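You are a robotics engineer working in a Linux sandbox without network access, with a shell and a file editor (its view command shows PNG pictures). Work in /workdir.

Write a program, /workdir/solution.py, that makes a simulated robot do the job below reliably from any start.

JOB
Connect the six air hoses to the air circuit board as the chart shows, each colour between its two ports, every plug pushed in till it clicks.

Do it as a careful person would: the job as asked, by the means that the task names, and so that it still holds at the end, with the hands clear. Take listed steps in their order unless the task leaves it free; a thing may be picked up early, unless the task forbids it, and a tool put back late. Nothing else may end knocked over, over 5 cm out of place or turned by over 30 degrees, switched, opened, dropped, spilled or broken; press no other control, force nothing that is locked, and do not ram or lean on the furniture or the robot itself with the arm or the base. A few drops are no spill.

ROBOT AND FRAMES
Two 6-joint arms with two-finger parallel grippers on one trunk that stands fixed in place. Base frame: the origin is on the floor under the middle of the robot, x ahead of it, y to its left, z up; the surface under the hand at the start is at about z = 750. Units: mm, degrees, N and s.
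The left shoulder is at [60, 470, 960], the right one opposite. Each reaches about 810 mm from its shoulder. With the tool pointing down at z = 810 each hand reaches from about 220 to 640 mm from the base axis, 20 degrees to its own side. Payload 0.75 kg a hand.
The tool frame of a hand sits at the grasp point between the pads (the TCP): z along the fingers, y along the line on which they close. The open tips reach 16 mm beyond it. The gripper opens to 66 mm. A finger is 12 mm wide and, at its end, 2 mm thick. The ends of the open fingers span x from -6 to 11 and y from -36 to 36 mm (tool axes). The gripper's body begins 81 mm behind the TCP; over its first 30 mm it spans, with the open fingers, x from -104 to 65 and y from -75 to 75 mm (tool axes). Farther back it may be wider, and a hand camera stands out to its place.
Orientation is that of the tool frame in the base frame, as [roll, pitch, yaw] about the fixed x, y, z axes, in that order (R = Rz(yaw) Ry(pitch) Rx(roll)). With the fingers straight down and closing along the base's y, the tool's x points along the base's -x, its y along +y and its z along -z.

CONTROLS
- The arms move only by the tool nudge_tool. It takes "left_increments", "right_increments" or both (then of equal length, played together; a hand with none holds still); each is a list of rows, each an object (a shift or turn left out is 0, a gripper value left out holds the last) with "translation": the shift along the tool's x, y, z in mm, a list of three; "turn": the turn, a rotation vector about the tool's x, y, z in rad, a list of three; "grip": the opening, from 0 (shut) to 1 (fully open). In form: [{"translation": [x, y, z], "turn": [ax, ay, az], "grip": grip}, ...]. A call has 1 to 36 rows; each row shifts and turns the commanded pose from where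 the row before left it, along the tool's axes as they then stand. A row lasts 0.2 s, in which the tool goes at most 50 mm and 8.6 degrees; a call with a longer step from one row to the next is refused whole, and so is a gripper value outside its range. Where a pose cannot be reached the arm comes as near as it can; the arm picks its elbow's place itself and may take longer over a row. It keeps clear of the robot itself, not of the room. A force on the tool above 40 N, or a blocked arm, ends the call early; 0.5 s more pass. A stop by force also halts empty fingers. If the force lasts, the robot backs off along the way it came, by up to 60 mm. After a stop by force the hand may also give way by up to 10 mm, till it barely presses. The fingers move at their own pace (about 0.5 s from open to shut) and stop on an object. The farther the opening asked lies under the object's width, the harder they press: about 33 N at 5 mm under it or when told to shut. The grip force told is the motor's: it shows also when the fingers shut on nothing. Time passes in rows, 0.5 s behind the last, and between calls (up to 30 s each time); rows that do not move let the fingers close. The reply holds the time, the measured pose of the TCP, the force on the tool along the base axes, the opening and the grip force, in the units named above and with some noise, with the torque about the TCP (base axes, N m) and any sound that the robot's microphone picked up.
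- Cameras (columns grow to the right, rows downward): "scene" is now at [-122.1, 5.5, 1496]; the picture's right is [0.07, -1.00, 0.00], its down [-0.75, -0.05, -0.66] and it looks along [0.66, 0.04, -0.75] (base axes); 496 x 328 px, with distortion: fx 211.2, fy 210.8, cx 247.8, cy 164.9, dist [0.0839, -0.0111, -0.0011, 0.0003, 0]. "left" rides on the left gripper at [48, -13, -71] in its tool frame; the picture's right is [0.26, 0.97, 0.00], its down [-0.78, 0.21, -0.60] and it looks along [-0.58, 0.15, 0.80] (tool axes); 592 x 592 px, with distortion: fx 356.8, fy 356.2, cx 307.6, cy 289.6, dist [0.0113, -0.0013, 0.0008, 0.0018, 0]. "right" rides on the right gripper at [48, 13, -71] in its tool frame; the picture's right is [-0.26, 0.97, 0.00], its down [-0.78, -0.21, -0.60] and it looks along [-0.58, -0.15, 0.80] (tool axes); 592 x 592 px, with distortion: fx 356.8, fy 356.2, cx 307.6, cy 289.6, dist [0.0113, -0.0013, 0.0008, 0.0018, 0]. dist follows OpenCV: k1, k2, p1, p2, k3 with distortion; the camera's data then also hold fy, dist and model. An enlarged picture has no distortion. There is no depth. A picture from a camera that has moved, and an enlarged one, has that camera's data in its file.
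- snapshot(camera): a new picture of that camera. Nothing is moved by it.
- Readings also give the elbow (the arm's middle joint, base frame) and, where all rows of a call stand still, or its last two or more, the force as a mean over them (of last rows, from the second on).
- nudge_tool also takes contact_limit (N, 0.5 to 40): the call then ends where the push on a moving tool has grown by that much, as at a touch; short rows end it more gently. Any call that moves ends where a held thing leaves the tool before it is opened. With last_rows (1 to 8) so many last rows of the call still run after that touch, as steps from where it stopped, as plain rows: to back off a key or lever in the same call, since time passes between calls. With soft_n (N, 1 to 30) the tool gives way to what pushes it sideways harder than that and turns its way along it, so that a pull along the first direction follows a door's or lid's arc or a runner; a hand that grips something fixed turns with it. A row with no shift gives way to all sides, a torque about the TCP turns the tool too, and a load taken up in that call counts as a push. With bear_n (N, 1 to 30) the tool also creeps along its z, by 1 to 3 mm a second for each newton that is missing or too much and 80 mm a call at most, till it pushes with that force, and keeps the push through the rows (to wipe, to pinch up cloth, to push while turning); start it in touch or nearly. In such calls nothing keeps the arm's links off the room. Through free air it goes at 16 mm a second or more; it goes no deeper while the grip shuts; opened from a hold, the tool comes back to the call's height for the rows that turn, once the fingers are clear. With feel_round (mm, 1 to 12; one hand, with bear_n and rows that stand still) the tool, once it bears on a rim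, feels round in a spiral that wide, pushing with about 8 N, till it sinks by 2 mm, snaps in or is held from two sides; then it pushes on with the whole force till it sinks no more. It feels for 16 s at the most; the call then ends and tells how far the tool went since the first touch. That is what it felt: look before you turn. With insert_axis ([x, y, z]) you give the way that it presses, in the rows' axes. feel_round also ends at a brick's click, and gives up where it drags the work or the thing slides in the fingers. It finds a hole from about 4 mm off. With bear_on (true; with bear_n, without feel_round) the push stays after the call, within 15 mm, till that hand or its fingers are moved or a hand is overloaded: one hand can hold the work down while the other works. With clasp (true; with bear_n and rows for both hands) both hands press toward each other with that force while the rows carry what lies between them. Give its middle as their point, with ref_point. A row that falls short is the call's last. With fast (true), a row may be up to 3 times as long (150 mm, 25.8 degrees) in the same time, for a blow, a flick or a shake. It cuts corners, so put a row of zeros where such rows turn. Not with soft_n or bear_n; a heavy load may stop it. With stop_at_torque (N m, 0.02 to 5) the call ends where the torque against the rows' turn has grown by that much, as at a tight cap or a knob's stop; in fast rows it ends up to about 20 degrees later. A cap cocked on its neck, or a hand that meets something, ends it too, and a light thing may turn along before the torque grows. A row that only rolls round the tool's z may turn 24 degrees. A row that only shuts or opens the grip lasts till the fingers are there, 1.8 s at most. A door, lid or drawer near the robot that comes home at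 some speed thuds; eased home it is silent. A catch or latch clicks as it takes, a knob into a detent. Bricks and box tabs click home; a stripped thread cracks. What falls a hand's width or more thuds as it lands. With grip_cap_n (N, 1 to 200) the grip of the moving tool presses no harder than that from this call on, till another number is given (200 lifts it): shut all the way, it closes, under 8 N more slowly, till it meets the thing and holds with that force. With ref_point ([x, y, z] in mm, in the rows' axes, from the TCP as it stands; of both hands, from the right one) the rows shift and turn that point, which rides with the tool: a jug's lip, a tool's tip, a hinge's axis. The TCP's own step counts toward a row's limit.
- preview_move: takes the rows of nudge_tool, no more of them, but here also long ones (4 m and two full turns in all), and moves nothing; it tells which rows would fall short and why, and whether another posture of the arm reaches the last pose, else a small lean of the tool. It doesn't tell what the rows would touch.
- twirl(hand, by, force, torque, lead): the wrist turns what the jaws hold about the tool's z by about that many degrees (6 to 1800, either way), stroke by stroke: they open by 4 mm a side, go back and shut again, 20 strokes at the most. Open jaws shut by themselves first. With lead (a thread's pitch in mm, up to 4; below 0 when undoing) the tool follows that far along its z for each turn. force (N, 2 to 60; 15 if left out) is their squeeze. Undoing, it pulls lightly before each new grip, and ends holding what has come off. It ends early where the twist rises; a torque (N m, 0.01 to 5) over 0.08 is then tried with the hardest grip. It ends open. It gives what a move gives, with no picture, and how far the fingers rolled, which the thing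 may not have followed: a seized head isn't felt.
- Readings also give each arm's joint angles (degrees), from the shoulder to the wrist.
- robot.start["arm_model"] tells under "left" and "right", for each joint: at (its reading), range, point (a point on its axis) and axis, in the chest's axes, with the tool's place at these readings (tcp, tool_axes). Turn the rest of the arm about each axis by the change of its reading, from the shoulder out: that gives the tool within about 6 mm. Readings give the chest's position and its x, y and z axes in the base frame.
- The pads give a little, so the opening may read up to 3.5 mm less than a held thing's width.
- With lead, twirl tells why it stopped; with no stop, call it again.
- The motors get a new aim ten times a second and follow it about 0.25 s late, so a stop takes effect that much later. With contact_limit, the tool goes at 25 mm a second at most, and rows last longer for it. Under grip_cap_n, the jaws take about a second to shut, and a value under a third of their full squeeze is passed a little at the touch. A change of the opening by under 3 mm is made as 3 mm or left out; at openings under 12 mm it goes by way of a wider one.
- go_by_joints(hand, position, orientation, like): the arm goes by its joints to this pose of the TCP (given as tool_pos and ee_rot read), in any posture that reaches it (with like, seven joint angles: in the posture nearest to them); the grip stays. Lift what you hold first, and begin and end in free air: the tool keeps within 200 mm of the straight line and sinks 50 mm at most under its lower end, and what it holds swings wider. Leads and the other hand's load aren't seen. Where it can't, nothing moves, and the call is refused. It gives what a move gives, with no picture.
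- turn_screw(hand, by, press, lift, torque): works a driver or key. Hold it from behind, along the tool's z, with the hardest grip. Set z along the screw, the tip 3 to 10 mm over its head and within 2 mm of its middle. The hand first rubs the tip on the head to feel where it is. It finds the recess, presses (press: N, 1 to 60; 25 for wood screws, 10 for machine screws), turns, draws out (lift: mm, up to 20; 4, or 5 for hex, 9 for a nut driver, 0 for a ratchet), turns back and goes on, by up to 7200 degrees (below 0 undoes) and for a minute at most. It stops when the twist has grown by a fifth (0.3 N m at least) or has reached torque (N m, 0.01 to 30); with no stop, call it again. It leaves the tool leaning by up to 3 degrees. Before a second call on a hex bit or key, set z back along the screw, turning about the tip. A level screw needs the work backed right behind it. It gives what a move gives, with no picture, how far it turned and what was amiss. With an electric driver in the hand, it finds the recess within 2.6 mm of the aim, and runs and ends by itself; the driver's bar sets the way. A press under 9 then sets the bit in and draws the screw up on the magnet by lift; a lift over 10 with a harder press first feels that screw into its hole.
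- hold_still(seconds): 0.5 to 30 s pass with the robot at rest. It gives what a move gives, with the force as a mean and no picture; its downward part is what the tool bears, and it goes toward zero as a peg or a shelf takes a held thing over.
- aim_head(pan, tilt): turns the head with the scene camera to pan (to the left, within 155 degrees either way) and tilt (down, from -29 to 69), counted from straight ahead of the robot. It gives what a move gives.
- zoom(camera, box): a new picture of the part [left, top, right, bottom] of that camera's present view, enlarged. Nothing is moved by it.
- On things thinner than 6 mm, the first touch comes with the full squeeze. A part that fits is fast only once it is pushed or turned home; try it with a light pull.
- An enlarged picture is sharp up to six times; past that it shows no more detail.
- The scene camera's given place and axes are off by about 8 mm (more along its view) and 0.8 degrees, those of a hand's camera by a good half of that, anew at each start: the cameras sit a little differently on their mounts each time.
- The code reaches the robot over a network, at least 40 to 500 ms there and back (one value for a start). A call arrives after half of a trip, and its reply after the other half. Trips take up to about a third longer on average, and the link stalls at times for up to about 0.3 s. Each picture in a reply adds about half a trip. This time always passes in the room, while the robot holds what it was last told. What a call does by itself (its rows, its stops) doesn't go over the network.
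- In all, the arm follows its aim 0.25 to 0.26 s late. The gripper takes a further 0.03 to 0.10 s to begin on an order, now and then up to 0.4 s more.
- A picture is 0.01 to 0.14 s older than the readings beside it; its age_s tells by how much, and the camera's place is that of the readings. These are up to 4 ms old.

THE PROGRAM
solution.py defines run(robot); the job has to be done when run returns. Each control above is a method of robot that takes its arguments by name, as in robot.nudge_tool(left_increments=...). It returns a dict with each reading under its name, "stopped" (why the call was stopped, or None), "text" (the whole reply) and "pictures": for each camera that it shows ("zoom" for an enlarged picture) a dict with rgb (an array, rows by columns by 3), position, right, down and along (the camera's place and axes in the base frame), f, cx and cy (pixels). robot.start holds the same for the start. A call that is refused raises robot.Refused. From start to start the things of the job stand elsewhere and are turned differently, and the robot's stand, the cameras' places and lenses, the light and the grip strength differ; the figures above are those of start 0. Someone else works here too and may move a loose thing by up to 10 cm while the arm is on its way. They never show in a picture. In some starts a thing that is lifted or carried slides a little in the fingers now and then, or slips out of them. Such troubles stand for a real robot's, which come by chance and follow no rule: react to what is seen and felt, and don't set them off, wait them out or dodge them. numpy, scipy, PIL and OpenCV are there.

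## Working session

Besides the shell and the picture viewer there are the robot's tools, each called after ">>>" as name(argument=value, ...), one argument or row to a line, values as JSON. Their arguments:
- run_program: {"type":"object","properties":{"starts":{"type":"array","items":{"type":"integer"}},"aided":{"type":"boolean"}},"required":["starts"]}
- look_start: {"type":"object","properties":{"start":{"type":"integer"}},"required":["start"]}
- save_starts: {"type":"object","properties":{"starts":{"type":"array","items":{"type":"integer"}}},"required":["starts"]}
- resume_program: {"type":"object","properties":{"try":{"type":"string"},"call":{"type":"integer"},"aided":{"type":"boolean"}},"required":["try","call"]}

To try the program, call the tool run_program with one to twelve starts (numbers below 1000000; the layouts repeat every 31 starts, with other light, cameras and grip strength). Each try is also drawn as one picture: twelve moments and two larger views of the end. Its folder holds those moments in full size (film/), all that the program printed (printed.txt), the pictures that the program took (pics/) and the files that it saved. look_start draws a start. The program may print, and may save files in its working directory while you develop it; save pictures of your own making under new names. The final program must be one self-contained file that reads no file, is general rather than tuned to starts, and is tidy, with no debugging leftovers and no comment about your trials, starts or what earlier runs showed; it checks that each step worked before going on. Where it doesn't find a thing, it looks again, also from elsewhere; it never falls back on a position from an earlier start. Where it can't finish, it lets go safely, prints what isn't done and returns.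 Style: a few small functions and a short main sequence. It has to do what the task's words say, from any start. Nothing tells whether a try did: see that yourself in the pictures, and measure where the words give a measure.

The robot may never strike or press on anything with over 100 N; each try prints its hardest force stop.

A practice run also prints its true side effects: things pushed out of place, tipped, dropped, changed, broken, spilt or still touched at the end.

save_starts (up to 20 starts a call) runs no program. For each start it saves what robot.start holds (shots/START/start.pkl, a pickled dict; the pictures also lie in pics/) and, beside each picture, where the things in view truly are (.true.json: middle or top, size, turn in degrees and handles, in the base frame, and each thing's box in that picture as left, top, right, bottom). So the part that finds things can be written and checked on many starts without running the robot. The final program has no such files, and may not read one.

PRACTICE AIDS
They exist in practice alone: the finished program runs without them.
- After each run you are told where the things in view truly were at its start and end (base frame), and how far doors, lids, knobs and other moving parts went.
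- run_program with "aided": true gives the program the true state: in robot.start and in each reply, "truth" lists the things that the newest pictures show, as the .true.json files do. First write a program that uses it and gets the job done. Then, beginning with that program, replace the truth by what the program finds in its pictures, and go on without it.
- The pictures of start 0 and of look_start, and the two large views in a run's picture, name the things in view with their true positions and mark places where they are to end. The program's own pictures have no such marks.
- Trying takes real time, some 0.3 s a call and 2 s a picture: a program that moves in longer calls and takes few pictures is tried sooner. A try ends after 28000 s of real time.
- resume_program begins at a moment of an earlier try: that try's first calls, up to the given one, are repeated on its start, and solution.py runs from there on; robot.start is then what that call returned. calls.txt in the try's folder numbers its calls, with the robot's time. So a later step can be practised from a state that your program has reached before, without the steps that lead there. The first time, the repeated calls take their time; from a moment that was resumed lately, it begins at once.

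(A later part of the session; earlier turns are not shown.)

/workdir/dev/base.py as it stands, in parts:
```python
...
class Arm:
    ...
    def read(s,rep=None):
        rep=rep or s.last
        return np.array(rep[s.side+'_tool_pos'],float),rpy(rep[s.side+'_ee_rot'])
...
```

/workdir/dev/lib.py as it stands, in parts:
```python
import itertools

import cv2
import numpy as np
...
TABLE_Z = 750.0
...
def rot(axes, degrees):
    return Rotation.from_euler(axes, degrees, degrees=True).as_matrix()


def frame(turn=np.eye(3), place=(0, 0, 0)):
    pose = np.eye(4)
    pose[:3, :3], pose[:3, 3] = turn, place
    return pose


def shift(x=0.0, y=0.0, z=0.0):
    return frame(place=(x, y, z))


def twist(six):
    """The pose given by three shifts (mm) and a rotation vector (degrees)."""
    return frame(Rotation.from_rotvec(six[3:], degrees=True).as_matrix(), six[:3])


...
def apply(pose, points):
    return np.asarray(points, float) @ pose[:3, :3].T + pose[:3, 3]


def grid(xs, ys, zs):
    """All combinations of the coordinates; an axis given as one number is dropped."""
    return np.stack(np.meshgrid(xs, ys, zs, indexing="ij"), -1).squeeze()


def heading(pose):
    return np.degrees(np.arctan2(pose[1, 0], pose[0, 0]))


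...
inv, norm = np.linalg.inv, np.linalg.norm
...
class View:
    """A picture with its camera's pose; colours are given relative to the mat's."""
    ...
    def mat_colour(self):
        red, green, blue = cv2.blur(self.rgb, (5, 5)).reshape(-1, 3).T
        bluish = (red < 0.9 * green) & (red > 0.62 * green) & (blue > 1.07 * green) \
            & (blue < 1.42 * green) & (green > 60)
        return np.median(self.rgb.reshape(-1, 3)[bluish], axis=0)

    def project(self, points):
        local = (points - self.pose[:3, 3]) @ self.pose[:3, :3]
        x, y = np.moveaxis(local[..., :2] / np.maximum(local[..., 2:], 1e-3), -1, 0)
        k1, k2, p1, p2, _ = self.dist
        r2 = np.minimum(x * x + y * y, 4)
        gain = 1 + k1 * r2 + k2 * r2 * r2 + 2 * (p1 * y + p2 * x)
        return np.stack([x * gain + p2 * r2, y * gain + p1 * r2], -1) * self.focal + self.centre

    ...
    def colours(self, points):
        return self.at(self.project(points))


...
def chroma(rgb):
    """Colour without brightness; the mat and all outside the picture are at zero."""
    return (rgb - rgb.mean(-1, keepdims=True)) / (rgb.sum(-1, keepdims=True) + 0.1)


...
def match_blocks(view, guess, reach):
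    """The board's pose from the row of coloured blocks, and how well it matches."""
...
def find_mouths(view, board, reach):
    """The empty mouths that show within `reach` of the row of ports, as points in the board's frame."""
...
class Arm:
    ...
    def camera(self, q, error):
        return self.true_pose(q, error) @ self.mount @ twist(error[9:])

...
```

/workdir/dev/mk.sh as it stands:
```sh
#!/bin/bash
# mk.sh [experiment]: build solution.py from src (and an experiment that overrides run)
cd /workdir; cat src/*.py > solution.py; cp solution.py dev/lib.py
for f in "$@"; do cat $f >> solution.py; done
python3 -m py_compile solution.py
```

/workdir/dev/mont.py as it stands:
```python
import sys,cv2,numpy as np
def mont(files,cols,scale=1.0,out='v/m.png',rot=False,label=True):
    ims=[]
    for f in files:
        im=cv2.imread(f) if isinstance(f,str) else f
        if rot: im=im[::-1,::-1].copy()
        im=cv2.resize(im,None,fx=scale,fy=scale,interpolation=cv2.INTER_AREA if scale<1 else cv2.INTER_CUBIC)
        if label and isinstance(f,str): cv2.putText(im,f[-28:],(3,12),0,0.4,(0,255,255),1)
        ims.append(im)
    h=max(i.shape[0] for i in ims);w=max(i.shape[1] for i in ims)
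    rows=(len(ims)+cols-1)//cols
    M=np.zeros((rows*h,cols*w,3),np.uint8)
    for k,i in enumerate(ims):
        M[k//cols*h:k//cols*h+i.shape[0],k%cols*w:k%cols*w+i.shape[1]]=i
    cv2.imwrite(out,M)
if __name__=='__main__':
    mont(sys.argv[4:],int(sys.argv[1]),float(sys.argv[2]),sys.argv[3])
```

>>> run_program(
  starts=[2,5,9,14],
  aided=true,
)

```text
start 2: the program ran to its end; ended at 8 s after 10 calls; force stops 0; side effects: none; picture: runs/012_start2/film.png
truly, at the start (base frame, mm): green air hose middle [219.0, 4.0, 753.0]; green hose plug middle [227.0, 125.0, 756.0], turned -178.0 degrees; orange air hose middle [345.0, -284.0, 753.0]; orange hose plug middle [343.0, -163.0, 756.0], turned -10.0 degrees; orange hose plug middle [346.0, -405.0, 756.0], turned -175.0 degrees; red air hose middle [313.0, -96.0, 753.0]; red hose plug middle [293.0, 59.0, 756.0], turned -176.0 degrees; red hose plug middle [332.0, -251.0, 756.0], turned 151.0 degrees; black air hose middle [456.0, 129.0, 754.0]; black hose plug middle [455.0, 250.0, 756.0], turned 0.0 degrees; black hose plug middle [456.0, 8.0, 756.0], turned -90.0 degrees; blue air hose middle [398.0, -151.0, 753.0]; blue hose plug middle [361.0, 26.0, 756.0], turned -169.0 degrees; blue hose plug middle [436.0, -328.0, 756.0], turned -169.0 degrees; yellow air hose middle [449.0, 24.0, 753.0]; yellow hose plug middle [468.0, 163.0, 756.0], turned -8.0 degrees
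truly, at the end (base frame, mm): green air hose middle [219.0, 4.0, 753.0]; green hose plug middle [227.0, 125.0, 756.0], turned -178.0 degrees; orange air hose middle [345.0, -284.0, 753.0]; orange hose plug middle [343.0, -163.0, 756.0], turned -10.0 degrees; orange hose plug middle [346.0, -405.0, 756.0], turned -175.0 degrees; red air hose middle [313.0, -96.0, 753.0]; red hose plug middle [293.0, 59.0, 756.0], turned -176.0 degrees; red hose plug middle [332.0, -251.0, 756.0], turned 151.0 degrees; black air hose middle [456.0, 129.0, 754.0]; black hose plug middle [455.0, 250.0, 756.0], turned 0.0 degrees; black hose plug middle [456.0, 8.0, 756.0], turned -90.0 degrees; blue air hose middle [398.0, -151.0, 753.0]; blue hose plug middle [361.0, 26.0, 756.0], turned -169.0 degrees; blue hose plug middle [436.0, -328.0, 756.0], turned -169.0 degrees; yellow air hose middle [449.0, 24.0, 753.0]; yellow hose plug middle [468.0, 163.0, 756.0], turned -8.0 degrees

start 5: the program ran to its end; ended at 8 s after 10 calls; force stops 0; side effects: none; picture: runs/012_start5/film.png
truly, at the start (base frame, mm): green air hose middle [262.0, 79.0, 753.0]; green hose plug middle [272.0, 199.0, 756.0], turned -178.0 degrees; green hose plug middle [253.0, -42.0, 756.0], turned -98.0 degrees; red air hose middle [311.0, -242.0, 753.0]; red hose plug middle [293.0, -86.0, 756.0], turned 174.0 degrees; red hose plug middle [330.0, -397.0, 756.0], turned 153.0 degrees; black air hose middle [265.0, -77.0, 753.0]; black hose plug middle [297.0, 40.0, 756.0], turned 163.0 degrees; black hose plug middle [240.0, -195.0, 756.0], turned 168.0 degrees; blue air hose middle [346.0, -48.0, 753.0]; blue hose plug middle [368.0, 131.0, 756.0], turned 170.0 degrees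; blue hose plug middle [340.0, -228.0, 756.0], turned -179.0 degrees; yellow air hose middle [452.0, -43.0, 753.0]; yellow hose plug middle [460.0, 98.0, 756.0], turned -1.0 degrees; yellow hose plug middle [444.0, -184.0, 756.0], turned 176.0 degrees; tall black liner middle [466.0, 347.0, 781.0], turned -90.0 degrees
truly, at the end (base frame, mm): green air hose middle [262.0, 79.0, 753.0]; green hose plug middle [272.0, 199.0, 756.0], turned -178.0 degrees; green hose plug middle [253.0, -42.0, 756.0], turned -98.0 degrees; orange air hose middle [213.0, -180.0, 753.0]; orange hose plug middle [216.0, -301.0, 756.0], turned -178.0 degrees; red air hose middle [311.0, -242.0, 753.0]; red hose plug middle [293.0, -86.0, 756.0], turned 174.0 degrees; red hose plug middle [330.0, -397.0, 756.0], turned 153.0 degrees; black air hose middle [265.0, -77.0, 753.0]; black hose plug middle [297.0, 40.0, 756.0], turned 163.0 degrees; black hose plug middle [240.0, -195.0, 756.0], turned 168.0 degrees; blue air hose middle [346.0, -48.0, 753.0]; blue hose plug middle [368.0, 131.0, 756.0], turned 170.0 degrees; blue hose plug middle [340.0, -228.0, 756.0], turned -179.0 degrees; yellow air hose middle [452.0, -43.0, 753.0]; yellow hose plug middle [460.0, 98.0, 756.0], turned -1.0 degrees

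start 9: the program ran to its end; ended at 8 s after 10 calls; force stops 0; side effects: none; picture: runs/012_start9/film.png
truly, at the start (base frame, mm): green air hose middle [244.0, 295.0, 753.0]; green hose plug middle [221.0, 414.0, 756.0], turned -163.0 degrees; green hose plug middle [266.0, 176.0, 756.0], turned -109.0 degrees; orange air hose middle [230.0, -77.0, 753.0]; orange hose plug middle [238.0, 44.0, 756.0], turned -15.0 degrees; orange hose plug middle [221.0, -197.0, 756.0], turned 180.0 degrees; red air hose middle [290.0, 13.0, 753.0]; red hose plug middle [308.0, 168.0, 756.0], turned 170.0 degrees; red hose plug middle [271.0, -142.0, 756.0], turned 135.0 degrees; black air hose middle [332.0, 206.0, 753.0]; black hose plug middle [323.0, 326.0, 756.0], turned -169.0 degrees; black hose plug middle [340.0, 85.0, 756.0], turned -117.0 degrees; blue air hose middle [389.0, -55.0, 753.0]; blue hose plug middle [371.0, 125.0, 756.0], turned -175.0 degrees; blue hose plug middle [407.0, -235.0, 756.0], turned -176.0 degrees; yellow air hose middle [464.0, 160.0, 753.0]
truly, at the end (base frame, mm): green air hose middle [244.0, 295.0, 753.0]; green hose plug middle [221.0, 414.0, 756.0], turned -163.0 degrees; green hose plug middle [266.0, 176.0, 756.0], turned -109.0 degrees; orange air hose middle [230.0, -77.0, 753.0]; orange hose plug middle [238.0, 44.0, 756.0], turned -15.0 degrees; orange hose plug middle [221.0, -197.0, 756.0], turned 180.0 degrees; red air hose middle [290.0, 13.0, 753.0]; red hose plug middle [308.0, 168.0, 756.0], turned 170.0 degrees; red hose plug middle [271.0, -142.0, 756.0], turned 135.0 degrees; black air hose middle [332.0, 206.0, 753.0]; black hose plug middle [323.0, 326.0, 756.0], turned -169.0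 degrees; black hose plug middle [340.0, 85.0, 756.0], turned -117.0 degrees; blue air hose middle [389.0, -55.0, 753.0]; blue hose plug middle [371.0, 125.0, 756.0], turned -175.0 degrees; blue hose plug middle [407.0, -235.0, 756.0], turned -176.0 degrees; yellow air hose middle [464.0, 160.0, 753.0]

start 14: the program ran to its end; ended at 10 s after 10 calls; force stops 0; side effects: none; picture: runs/012_start14/film.png
truly, at the start (base frame, mm): green air hose middle [240.0, 74.0, 753.0]; green hose plug middle [281.0, 188.0, 756.0], turned 167.0 degrees; orange air hose middle [252.0, -98.0, 753.0]; orange hose plug middle [252.0, 23.0, 756.0], turned -11.0 degrees; orange hose plug middle [250.0, -219.0, 756.0], turned -177.0 degrees; red air hose middle [343.0, -220.0, 753.0]; red hose plug middle [304.0, -69.0, 756.0], turned -169.0 degrees; red hose plug middle [380.0, -372.0, 756.0], turned 176.0 degrees; black air hose middle [368.0, 205.0, 753.0]; black hose plug middle [404.0, 320.0, 756.0], turned 168.0 degrees; black hose plug middle [330.0, 90.0, 756.0], turned -173.0 degrees; blue air hose middle [361.0, -32.0, 753.0]; blue hose plug middle [366.0, 149.0, 756.0], turned 178.0 degrees; blue hose plug middle [355.0, -213.0, 756.0], turned 177.0 degrees; yellow air hose middle [437.0, 59.0, 753.0]; yellow hose plug middle [461.0, 198.0, 756.0], turned -7.0 degrees
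truly, at the end (base frame, mm): green air hose middle [240.0, 74.0, 753.0]; green hose plug middle [281.0, 188.0, 756.0], turned 167.0 degrees; orange air hose middle [252.0, -98.0, 753.0]; orange hose plug middle [252.0, 23.0, 756.0], turned -11.0 degrees; orange hose plug middle [250.0, -219.0, 756.0], turned -177.0 degrees; red air hose middle [343.0, -220.0, 753.0]; red hose plug middle [304.0, -69.0, 756.0], turned -169.0 degrees; red hose plug middle [380.0, -372.0, 756.0], turned 176.0 degrees; black air hose middle [368.0, 205.0, 753.0]; black hose plug middle [404.0, 320.0, 756.0], turned 168.0 degrees; black hose plug middle [330.0, 90.0, 756.0], turned -173.0 degrees; blue air hose middle [361.0, -32.0, 753.0]; blue hose plug middle [366.0, 149.0, 756.0], turned 178.0 degrees; blue hose plug middle [355.0, -213.0, 756.0], turned 177.0 degrees; yellow air hose middle [437.0, 59.0, 753.0]; yellow hose plug middle [461.0, 198.0, 756.0], turned -7.0 degrees
```

```bash
cd /workdir && cat > dev/t4.py <<'E'
from lib import *
import pickle
from mont import mont
np.set_printoptions(precision=2,suppress=True,linewidth=170)
ims=[]
for i in (2,5,9,14):
    st,log=pickle.load(open(f'runs/012_start{i}/log.pkl','rb'))
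    v=View(log[0]['pictures']['scene']);b,s=match_blocks(v,shift(550,0,788),120)
    zs=[View(r['pictures']['zoom'],v.mat) for r in log[1:]]
    print(i,b[:3,3],heading(b),[z.focal[0]/v.focal[0] for z in zs][:6:4],zs[0].rgb.shape,v.mat,zs[4].mat_colour())
    P=grid(np.arange(660,120,-1.),np.arange(520,-520,-1.),756)
    C=np.array([z.colours(P) for z in zs]);W=np.array([(c.min(-1)>0)/(1+norm(z.project(P)-z.centre,axis=-1))**4 for z,c in zip(zs,C)])
    m=np.take_along_axis(C,W.argmax(0)[None,...,None],0)[0]
    ims.append(np.clip(m*v.mat,0,255).astype('u1')[...,::-1])
    for z in zs[3:]:
        mm=find_mouths(z,b,40);print(mm[:,1:].T.round(1).tolist())
mont(ims,2,0.9,'v/m.png')
E
python3 dev/t4.py
```

```text
2 [ 537.91 -111.35  788.  ] 1.5000000000000002 [np.float64(5.372633856138453), np.float64(6.921038399134668)] (324, 496, 3) [ 90. 122. 152.] [nan nan nan]
[[], []]
[[-39.0, 17.0, 60.0, 115.7, 158.3, 201.0], [-5.1, -3.9, -2.9, -1.6, -0.9, 0.2]]
[[-269.2, -225.5, -169.0, -125.6, -82.1, -39.0], [-9.7, -8.8, -7.7, -6.8, -6.1, -5.0]]
5 [ 517. -105.  788.] 0.0 [np.float64(5.1841418883672405), np.float64(6.678664580073031)] (324, 496, 3) [121. 157. 190.] [nan nan nan]
[[255.4], [-4.1]]
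[[-41.6, 14.5, 57.4, 113.3, 156.4, 199.4, 255.2], [-7.7, -6.9, -6.4, -5.6, -5.4, -4.6, -4.2]]
[[-270.6, -227.5, -171.4, -128.1, -84.9, -41.7], [-9.9, -9.4, -9.0, -8.3, -8.0, -7.4]]
9 [502.  42. 788.] 0.0 [np.float64(5.429196282121378), np.float64(6.992892290869327)] (324, 496, 3) [109. 139. 171.] [nan nan nan]
[[112.3, 195.4, 249.5], [-3.4, -3.1, -3.2]]
[[-216.7, -162.5, -120.7, -79.0, -37.3, 16.9, 58.4, 112.5], [-5.4, -5.1, -4.9, -4.8, -4.5, -4.3, -4.1, -3.5]]
[[-258.4, -216.6], [-5.6, -5.5]]
14 [512.35 -52.   788.  ] 1.5000000000000002 [np.float64(4.551282051282051), np.float64(5.866758241758242)] (324, 496, 3) [ 88. 109. 131.] [nan nan nan]
[[202.4, 257.5], [0.9, 1.1]]
[[-122.0, -79.1, -36.2, 19.5, 62.1, 117.4, 160.0, 202.4], [-4.3, -3.8, -3.1, -2.2, -1.6, -0.6, -0.2, 0.7]]
[[-264.6, -221.3, -165.1, -122.1], [-6.1, -5.7, -4.7, -4.2]]
numpy/_core/fromnumeric.py:3860: RuntimeWarning: Mean of empty slice.
  return _methods._mean(a, axis=axis, dtype=dtype,
numpy/_core/_methods.py:136: RuntimeWarning: invalid value encountered in divide
  ret = um.true_divide(
```

View /workdir/v/m.png

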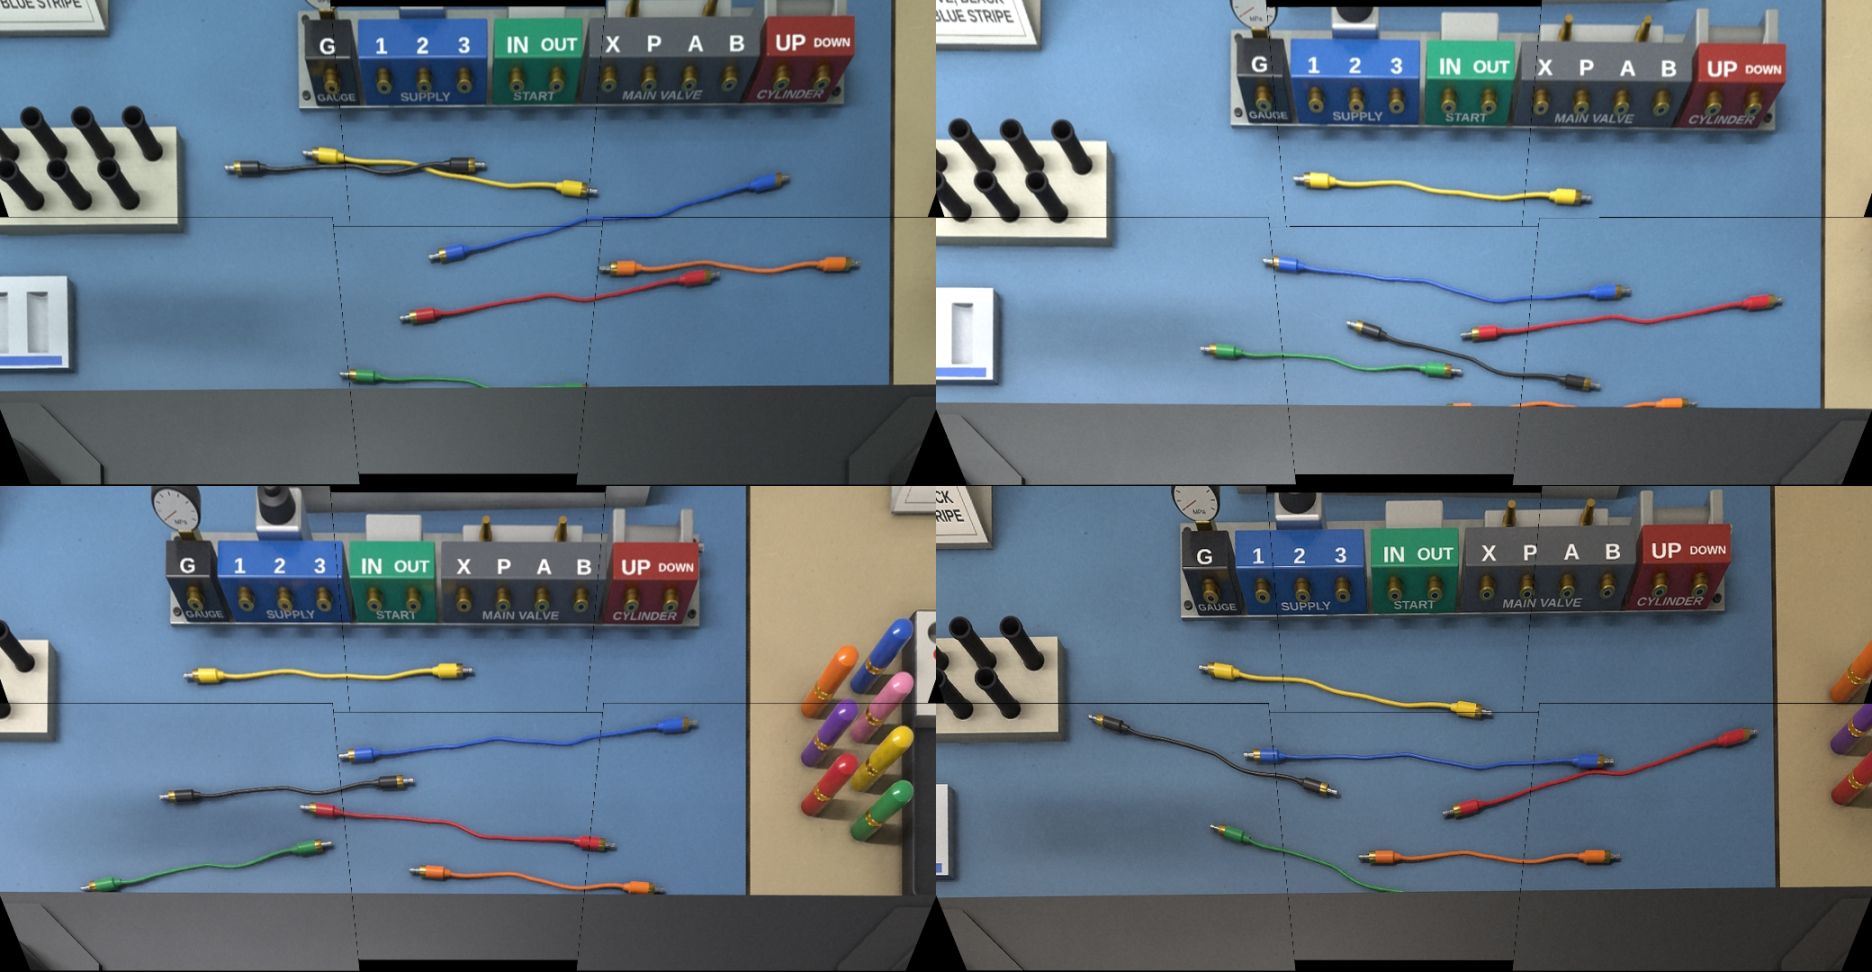

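```bash
cd /workdir && cat > src/e_plug.py <<'E'


# ---------------------------------------------------------------- the plugs
# A plug's frame: origin at its tip, x along it toward the tip.

PAINT = {"black": (0.58, 0.45, 0.38), "yellow": (2.1, 1.45, 0.3), "blue": (0.5, 0.7, 1.15),
         "green": (0.55, 1.1, 0.53), "red": (1.9, 0.42, 0.4), "orange": (2.3, 0.92, 0.3),
         "brass": (1.1, 0.7, 0.28), "steel": (1.5, 1.2, 1.0), "mat": (1.0, 1.0, 1.0), "shade": (0.5, 0.5, 0.5)}
COLOURS = list(PAINT)[:6]
PLUG_RADIUS = 6.0


def shares(rgb):
    """How far each pixel looks like each of the paints, from 0 to 1."""
    def looks(colour):
        return np.concatenate([chroma(colour), 0.07 * np.log(colour.sum(-1, keepdims=True) + 0.01)], -1)
    seen = looks(rgb)
    likes = np.stack([np.exp(-((seen - paint) ** 2).sum(-1) / 0.07 ** 2)
                      for paint in looks(np.array(list(PAINT.values()), np.float32))], -1)
    return likes / (likes.sum(-1, keepdims=True) + 0.01)


def facing(poses, view):
    """These plug poses, rolled so that their z points toward the camera."""
    poses = np.array(poses)
    side = np.cross(view.pose[:3, 3] - poses[..., :3, 3], poses[..., :3, 0])
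    poses[..., :3, 1] = side / norm(side, axis=-1, keepdims=True)
    poses[..., :3, 2] = np.cross(poses[..., :3, 0], poses[..., :3, 1])
    return poses


def patch(xs, ys, radius=0.0):
    points = grid(xs, ys, 0.0).reshape(-1, 3)
    points[:, 2] = np.sqrt(np.maximum(radius ** 2 - points[:, 1] ** 2, 0))
    return points


# Patches on and beside a plug, with the weights of its own colour, of brass and of steel there.
PLUG_LOOKS = ((patch(np.arange(-37, -19, 3.4), (-4.8, -2.4, 0, 2.4, 4.8), 6), (0.45, 0, 0)),
              (patch(np.arange(-37, -19, 3.4), (-9, -7.2, 7.2, 9)), (-0.35, 0, 0)),
              (patch((-18, -15.5, -13), (-4.5, -2, 2, 4.5), 6), (-0.08, 0.3, 0)),
              (patch((-49, -45, -41), (-1, 1), 2), (0.15, 0, 0)),
              (patch((-48, -44), (-6.5, -5, 5, 6.5)), (-0.1, -0.1, 0)),
              (patch((-8, -5, -2), (-1, 1), 2.7), (-0.05, -0.1, 0.1)),
              (patch((-8, -5, -2), (-5, 5)), (-0.1, -0.1, 0)))


def plug_scores(view, colour, poses):
    """How well a plug of this colour at each of the poses explains the picture, up to 1."""
    layers = view.shares[..., [COLOURS.index(colour), 6, 7]]
    poses, scores = facing(poses, view), 0
    for points, weights in PLUG_LOOKS:
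        pixels = view.project(points @ poses[:, :3, :3].transpose(0, 2, 1) + poses[:, None, :3, 3])
        scores = scores + cv2.remap(layers, pixels.astype(np.float32), None, cv2.INTER_LINEAR).mean(1) @ weights
    return scores


def climb(score, pose, steps, rounds):
    """Tries all combinations of these shifts and turns about a plug's middle, in ever finer steps."""
    for _ in range(rounds):
        moves = np.array(list(itertools.product(*[(-2 * s, -s, 0, s, 2 * s) if s else (0,) for s in steps])))
        poses = pose @ shift(-23) @ twist(moves) @ shift(23)
        scores = score(poses)
        pose, steps = poses[scores.argmax()], np.divide(steps, 2)
    return pose, scores.max()


def find_plugs(view, colour, xs, ys):
    """The plugs of this colour that lie on the table within these bounds, with their scores."""
    plane = grid(np.arange(*xs, 2.0), np.arange(*ys, 2.0), TABLE_Z + PLUG_RADIUS)
    own = cv2.remap(view.shares[..., COLOURS.index(colour)], view.project(plane).astype(np.float32), None, 1)
    thick = cv2.GaussianBlur(own, (0, 0), 2) - cv2.GaussianBlur(own, (0, 0), 6)
    turns = np.array([frame(rot("z", yaw)) @ shift(x) for yaw in range(0, 360, 12) for x in (24, 29, 34)])
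    found = []
    for middle in plane[(thick > 0.25) & (thick == cv2.dilate(thick, np.ones((7, 7))))]:
        poses = shift(*middle) @ turns
        pose = poses[plug_scores(view, colour, poses).argmax()]
        found.append(climb(lambda tried: plug_scores(view, colour, tried), pose, (2, 1.5, 0, 0, 0, 6), 3))
    return [(pose, score) for pose, score in found if score > 0.3]
E
python3 - <<'E'
s=open('src/a_geom.py').read()
s=s.replace('''    pose = np.eye(4)
    pose[:3, :3], pose[:3, 3] = turn, place
''','''    pose = np.tile(np.eye(4), np.shape(turn)[:-2] + (1, 1))
    pose[..., :3, :3], pose[..., :3, 3] = turn, place
''').replace("from_rotvec(six[3:], degrees=True).as_matrix(), six[:3])","from_rotvec(six[..., 3:], degrees=True).as_matrix(), six[..., :3])").replace("import itertools\n","import itertools\nfrom functools import cached_property\n")
open('src/a_geom.py','w').write(s)
s=open('src/b_view.py').read()
s=s.replace('''    def project(self''','''    @cached_property
    def shares(self):
        return shares(self.rgb)

    def project(self''')
open('src/b_view.py','w').write(s)
E
dev/mk.sh; cat > dev/t5.py <<'E'
from lib import *
import pickle,time
from mont import mont
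np.set_printoptions(precision=2,suppress=True,linewidth=170)
cols={c:[] for c in COLOURS+['brass','steel']}
for i in (2,5,9,14):
    st,log=pickle.load(open(f'runs/012_start{i}/log.pkl','rb'))
    v=View(log[0]['pictures']['scene'])
    zs=[View(r['pictures']['zoom'],v.mat) for r in log[1:]]
    t=time.time()
    for c in COLOURS:
        out=[]
        for z in zs:
            for p,s in find_plugs(z,c,(150,560),(-500,520)):
                out.append('(%d %d %d|%.2f)'%(*(p@shift(-23))[:2,3],heading(p),s))
                if s>0.55:
                    for k,n in((0,c),(2,'brass'),(5,'steel')):cols[n].append(z.colours(apply(facing(p,z),PLUG_LOOKS[k][0])[None])[0])
        print(i,c,*out)
    print(time.time()-t)
for c in cols:
    if cols[c]:a=np.concatenate(cols[c]);print(c,np.median(a,0),chroma(a).std(0),np.percentile(a.sum(1),[10,50,90]))
E
python3 dev/t5.py
```

```text
2 black (474 247 87|0.42) (476 4 -87|0.57)
2 yellow (488 159 81|0.60) (450 -120 -97|0.66) (488 160 79|0.64)
2 blue (379 20 100|0.72) (380 21 100|0.75) (420 -171 -84|0.30) (543 81 175|0.37) (545 4 -129|0.35) (552 108 84|0.43) (553 -15 -84|0.43) (458 -334 -75|0.77)
2 green (243 119 84|0.74)
2 red (310 53 94|0.73) (352 -256 -81|0.80) (352 -256 -81|0.80)
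2 orange (362 -168 88|0.80) (362 -168 88|0.78) (367 -411 -88|0.75) (363 -168 93|0.41) (363 -168 88|0.80) (367 -411 -88|0.78)
2.2659759521484375
5 black (235 -194 -97|0.51)
5 yellow (460 98 82|0.48) (441 -183 -93|0.57)
5 blue (332 -192 -85|0.31) (335 -192 -78|0.30) (367 133 78|0.61) (336 -228 -85|0.75) (367 134 78|0.62) (531 -10 -85|0.44) (521 9 -135|0.34) (524 94 132|0.37) (532 112 81|0.43) (543 40 96|0.31) (544 65 -96|0.35) (560 118 22|0.34) (336 -228 -84|0.77)
5 green (271 203 82|0.67) (250 -40 -96|0.77) (553 -102 139|0.32) (555 -42 -140|0.31)
5 red (290 -85 93|0.78) (325 -397 -82|0.77)
5 orange (210 -301 -88|0.59)
1.7797083854675293
9 black (317 319 88|0.42) (410 507 -99|0.36) (332 83 -85|0.47) (358 -395 -111|0.33) (411 -483 34|0.32) (547 303 147|0.33) (341 -475 154|0.32) (393 -496 -157|0.31) (396 -486 169|0.30)
9 yellow (328 -439 -174|0.32) (353 -439 106|0.33) (378 -484 -31|0.40) (450 292 85|0.51) (455 18 -87|0.59) (331 -427 129|0.34) (354 -439 105|0.32) (380 -486 -30|0.38)
9 blue (362 120 93|0.67) (362 120 93|0.67) (390 -201 -82|0.31) (394 -231 -84|0.74) (509 147 177|0.44) (513 234 162|0.34) (509 250 -153|0.40) (534 211 -70|0.39) (532 194 122|0.40) (542 264 16|0.35) (362 120 93|0.69) (387 -164 -79|0.31) (387 -164 -79|0.31) (509 155 -130|0.33) (518 136 -81|0.42) (521 186 169|0.35) (378 -131 103|0.32) (395 -232 -84|0.76) (467 -447 120|0.46) (498 -485 -33|0.42)
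9 green (217 407 94|0.67) (260 173 -79|0.68) (260 173 -79|0.58) (266 -432 166|0.36) (290 -452 157|0.48) (328 -480 29|0.32) (556 51 -90|0.32) (554 128 163|0.32)
9 red (301 163 81|0.66) (263 -139 -96|0.77) (300 163 81|0.68) (263 -139 -96|0.46) (299 -371 135|0.38) (325 -389 112|0.36) (358 -410 72|0.34) (332 -394 117|0.43) (340 -426 -174|0.37)
9 orange (232 42 82|0.71) (213 -194 -94|0.75) (411 -384 -94|0.51) (538 -181 172|0.36) (404 -377 168|0.44) (427 -402 -169|0.37) (469 -425 -25|0.45)
3.030259609222412
14 black (397 327 70|0.49) (396 327 70|0.49) (410 428 -97|0.39) (409 480 -102|0.38) (326 96 -108|0.48) (397 327 70|0.48) (397 327 70|0.48) (469 516 -3|0.32) (360 -483 163|0.30)
14 yellow (455 204 79|0.64) (411 -74 -99|0.69)
14 blue (361 156 87|0.45) (354 -196 -90|0.45) (361 155 85|0.65) (354 -209 -88|0.79) (362 155 87|0.68) (526 146 -79|0.44) (524 169 90|0.43) (551 164 -124|0.35) (361 155 85|0.64) (519 155 124|0.35) (527 46 -87|0.41) (520 66 -124|0.34) (525 168 84|0.41) (545 124 -62|0.34) (552 61 147|0.31) (553 75 -118|0.36) (549 104 133|0.33) (552 120 -120|0.37) (552 151 119|0.35) (551 164 -124|0.35) (354 -209 -88|0.81)
14 green (275 193 69|0.77) (271 184 67|0.46) (529 -49 -75|0.34)
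14 red (302 -65 102|0.81) (316 -474 108|0.37) (346 -211 -66|0.45) (382 -369 -75|0.81) (346 -210 -66|0.45) (382 -369 -73|0.83) (552 -339 138|0.36)
14 orange (248 27 87|0.75) (248 -216 -88|0.78) (424 -473 138|0.42)
2.5427377223968506
black [0.61 0.47 0.4 ] [0.01 0.   0.01] [0.94 1.47 2.15]
yellow [2.29 1.56 0.39] [0.02 0.01 0.02] [2.63 4.24 5.01]
blue [0.55 0.74 1.16] [0.03 0.   0.03] [1.41 2.48 3.3 ]
green [0.66 1.04 0.55] [0.03 0.02 0.01] [1.24 2.28 2.88]
red [1.7  0.4  0.35] [0.03 0.02 0.02] [1.45 2.51 2.99]
orange [2.14 0.9  0.31] [0.04 0.01 0.03] [2.02 3.38 3.95]
brass [1.12 0.73 0.36] [0.05 0.02 0.04] [1.35 2.24 4.59]
steel [1.29 1.04 0.87] [0.01 0.   0.01] [2.3  3.23 4.54]
```

```bash
cd /workdir && cat > dev/t6.py <<'E'
from lib import *
import pickle
from mont import mont
ims=[]
pal=np.array([(0,0,0),(0,255,255),(255,60,0),(0,200,0),(0,0,255),(0,140,255),(255,0,255),(255,255,255),(150,130,120),(100,90,80)],np.float32)
for i,k in ((2,4),(5,1),(14,4)):
    st,log=pickle.load(open(f'runs/012_start{i}/log.pkl','rb'))
    v=View(log[0]['pictures']['scene']);z=View(log[1+k]['pictures']['zoom'],v.mat)
    sl=np.s_[150:324] if k==4 else np.s_[40:214]
    ims+=[log[1+k]['pictures']['zoom']['rgb'][sl][...,::-1].copy(),(z.shares@pal+(1-z.shares.sum(-1,keepdims=True))*(200,200,0)).astype('u1')[sl]]
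mont(ims,2,1.9,'v/m.png')
E
python3 dev/t6.py
```

```text
(no output)
```

View /workdir/v/m.png

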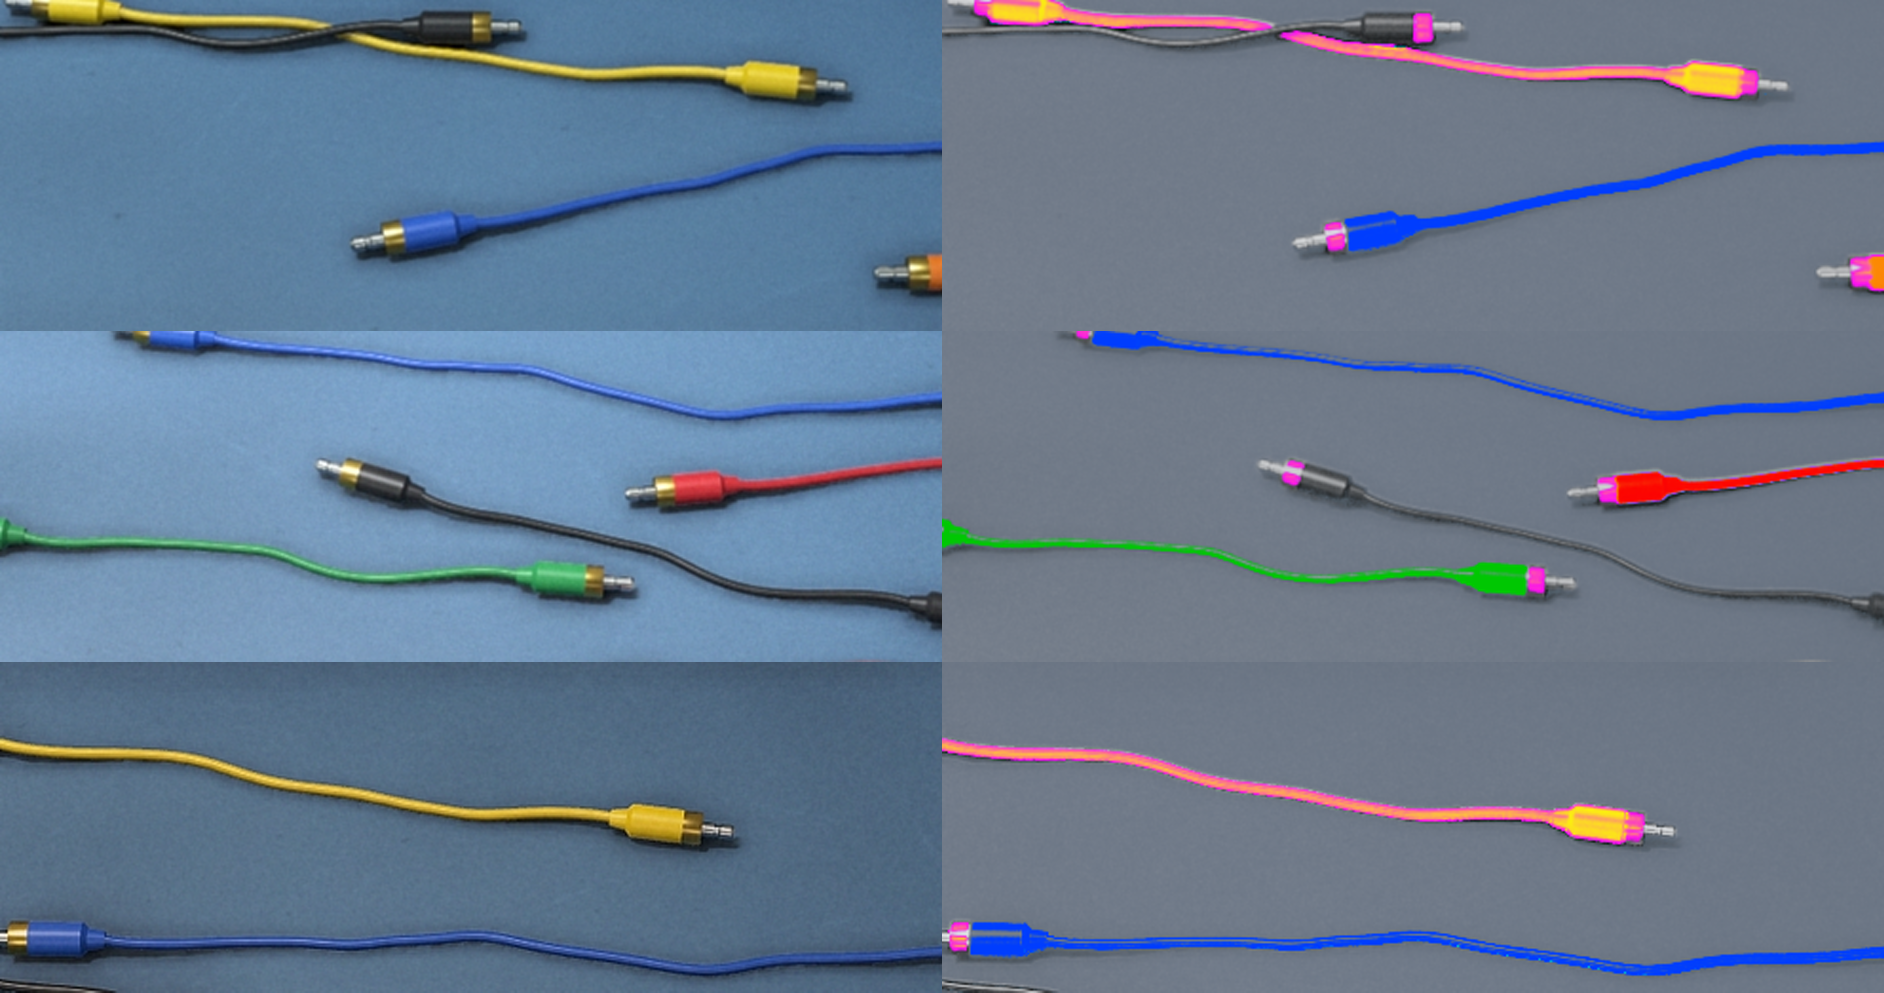

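```bash
cd /workdir && python3 - <<'E'
s=open('src/e_plug.py').read()
a=s.index('PAINT =');b=s.index('COLOURS =')
s=s[:a]+'''PAINT = {"black": (0.6, 0.46, 0.39), "yellow": (2.29, 1.56, 0.38), "blue": (0.53, 0.73, 1.16),
         "green": (0.62, 1.06, 0.54), "red": (1.75, 0.41, 0.37), "orange": (2.14, 0.9, 0.31),
         "brass": (1.05, 0.68, 0.3), "white": (2.3, 1.8, 1.45), "mat": (1.0, 1.0, 1.0), "shade": (0.5, 0.5, 0.5)}
'''+s[b:]
s=s.replace("0.07 * np.log","0.09 * np.log")
a=s.index('# Patches on');b=s.index('def climb')
s=s[:a]+'''# Patches on and beside a plug; each is rated by its shares of the plug's colour and of brass, plus a constant.
PLUG_LOOKS = ((patch(np.arange(-37, -19, 3.4), (-4.8, -2.4, 0, 2.4, 4.8), 6), (1, 0, 0)),
              (patch(np.arange(-37, -19, 3.4), (-9, -7.2, 7.2, 9)), (-1.3, 0, 1)),
              (patch((-18, -15.5, -13), (-4.5, -2, 2, 4.5), 6), (-0.1, 1, 0.1)),
              (patch((-49, -45, -41), (-1, 1), 2), (0.6, 0, 0.4)),
              (patch((-48, -44), (-6.5, -5, 5, 6.5)), (-0.8, -0.3, 1)),
              (patch((-9, -6, -3), (-5, -3.5, 0, 3.5, 5)), (-0.8, -0.8, 1)))


def plug_scores(view, colour, poses):
    """How well a plug of this colour at each of the poses explains the picture, up to 1."""
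    layers = view.shares[..., [COLOURS.index(colour), 6]]
    poses, scores = facing(poses, view), 1
    for points, weights in PLUG_LOOKS:
        pixels = view.project(points @ poses[:, :3, :3].transpose(0, 2, 1) + poses[:, None, :3, 3])
        seen = cv2.remap(layers, pixels.astype(np.float32), None, cv2.INTER_LINEAR).mean(1)
        scores = scores * np.maximum(seen @ weights[:2] + weights[2], 0.01)
    return scores


'''+s[b:]
s=s.replace("score > 0.3]","score > 0.1]")
open('src/e_plug.py','w').write(s)
E
dev/mk.sh; sed -i "s/,(5,'steel')//; s/s>0.55/s>0.3/" dev/t5.py; python3 dev/t5.py
```

```text
2 black (474 247 87|0.19) (476 4 -87|0.39)
2 yellow (488 161 79|0.38) (450 -120 -97|0.50) (488 160 81|0.44)
2 blue (379 22 99|0.46) (379 21 100|0.52) (458 -334 -75|0.55)
2 green (243 119 84|0.63)
2 red (310 53 94|0.53) (352 -256 -81|0.67) (353 -256 -81|0.68)
2 orange (362 -168 88|0.59) (362 -168 88|0.57) (367 -412 -88|0.56) (362 -168 88|0.62) (367 -411 -88|0.64)
2.1843109130859375
5 black (201 -172 0|0.10) (294 41 68|0.21) (235 -194 -97|0.32)
5 yellow (460 99 82|0.25) (442 -184 -93|0.39)
5 blue (367 133 76|0.32) (336 -228 -85|0.52) (367 134 76|0.36) (336 -228 -84|0.63)
5 green (271 203 82|0.53) (250 -41 -94|0.68)
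5 red (290 -86 93|0.67) (325 -397 -82|0.62)
5 orange (210 -302 -90|0.36)
1.9329662322998047
9 black (316 319 90|0.19) (331 83 -84|0.25) (357 -395 -115|0.11) (342 -476 151|0.18)
9 yellow (450 293 87|0.30) (456 17 -87|0.42)
9 blue (363 121 88|0.40) (395 -231 -85|0.50) (530 196 132|0.10) (363 121 90|0.42) (395 -232 -84|0.58)
9 green (217 407 94|0.48) (260 173 -79|0.54) (260 173 -79|0.25) (268 -430 162|0.16)
9 red (301 164 79|0.44) (263 -140 -97|0.62) (301 163 79|0.45) (263 -139 -93|0.15) (300 -372 135|0.13) (362 -413 50|0.10) (335 -391 90|0.10) (360 -411 61|0.10)
9 orange (232 42 82|0.53) (213 -194 -94|0.59) (410 -387 -100|0.21) (406 -385 -138|0.13)
3.2319204807281494
14 black (396 327 70|0.24) (326 96 -106|0.23) (397 328 70|0.24) (360 -482 156|0.10)
14 yellow (455 205 78|0.46) (411 -75 -99|0.55)
14 blue (361 155 87|0.13) (361 155 85|0.41) (354 -209 -90|0.66) (362 155 87|0.44) (361 155 87|0.43) (355 -210 -93|0.70)
14 green (274 193 69|0.64)
14 red (302 -65 102|0.66) (318 -475 99|0.11) (345 -211 -69|0.14) (382 -369 -75|0.63) (348 -224 71|0.11) (346 -210 -66|0.15) (383 -370 -75|0.67) (550 -338 138|0.11)
14 orange (248 27 87|0.57) (249 -217 -90|0.65) (419 -492 -129|0.12)
2.603285789489746
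black [0.48 0.37 0.32] [0.02 0.   0.02] [0.86 1.16 1.78]
yellow [2.31 1.58 0.42] [0.02 0.01 0.02] [2.65 4.32 5.03]
blue [0.57 0.75 1.16] [0.03 0.   0.04] [1.47 2.49 3.27]
green [0.7  1.09 0.59] [0.03 0.03 0.01] [1.28 2.38 2.88]
red [1.7  0.41 0.36] [0.03 0.02 0.02] [1.45 2.51 2.99]
orange [2.12 0.91 0.31] [0.04 0.01 0.03] [2.02 3.38 3.96]
brass [1.09 0.72 0.36] [0.04 0.02 0.04] [1.33 2.18 4.26]
```

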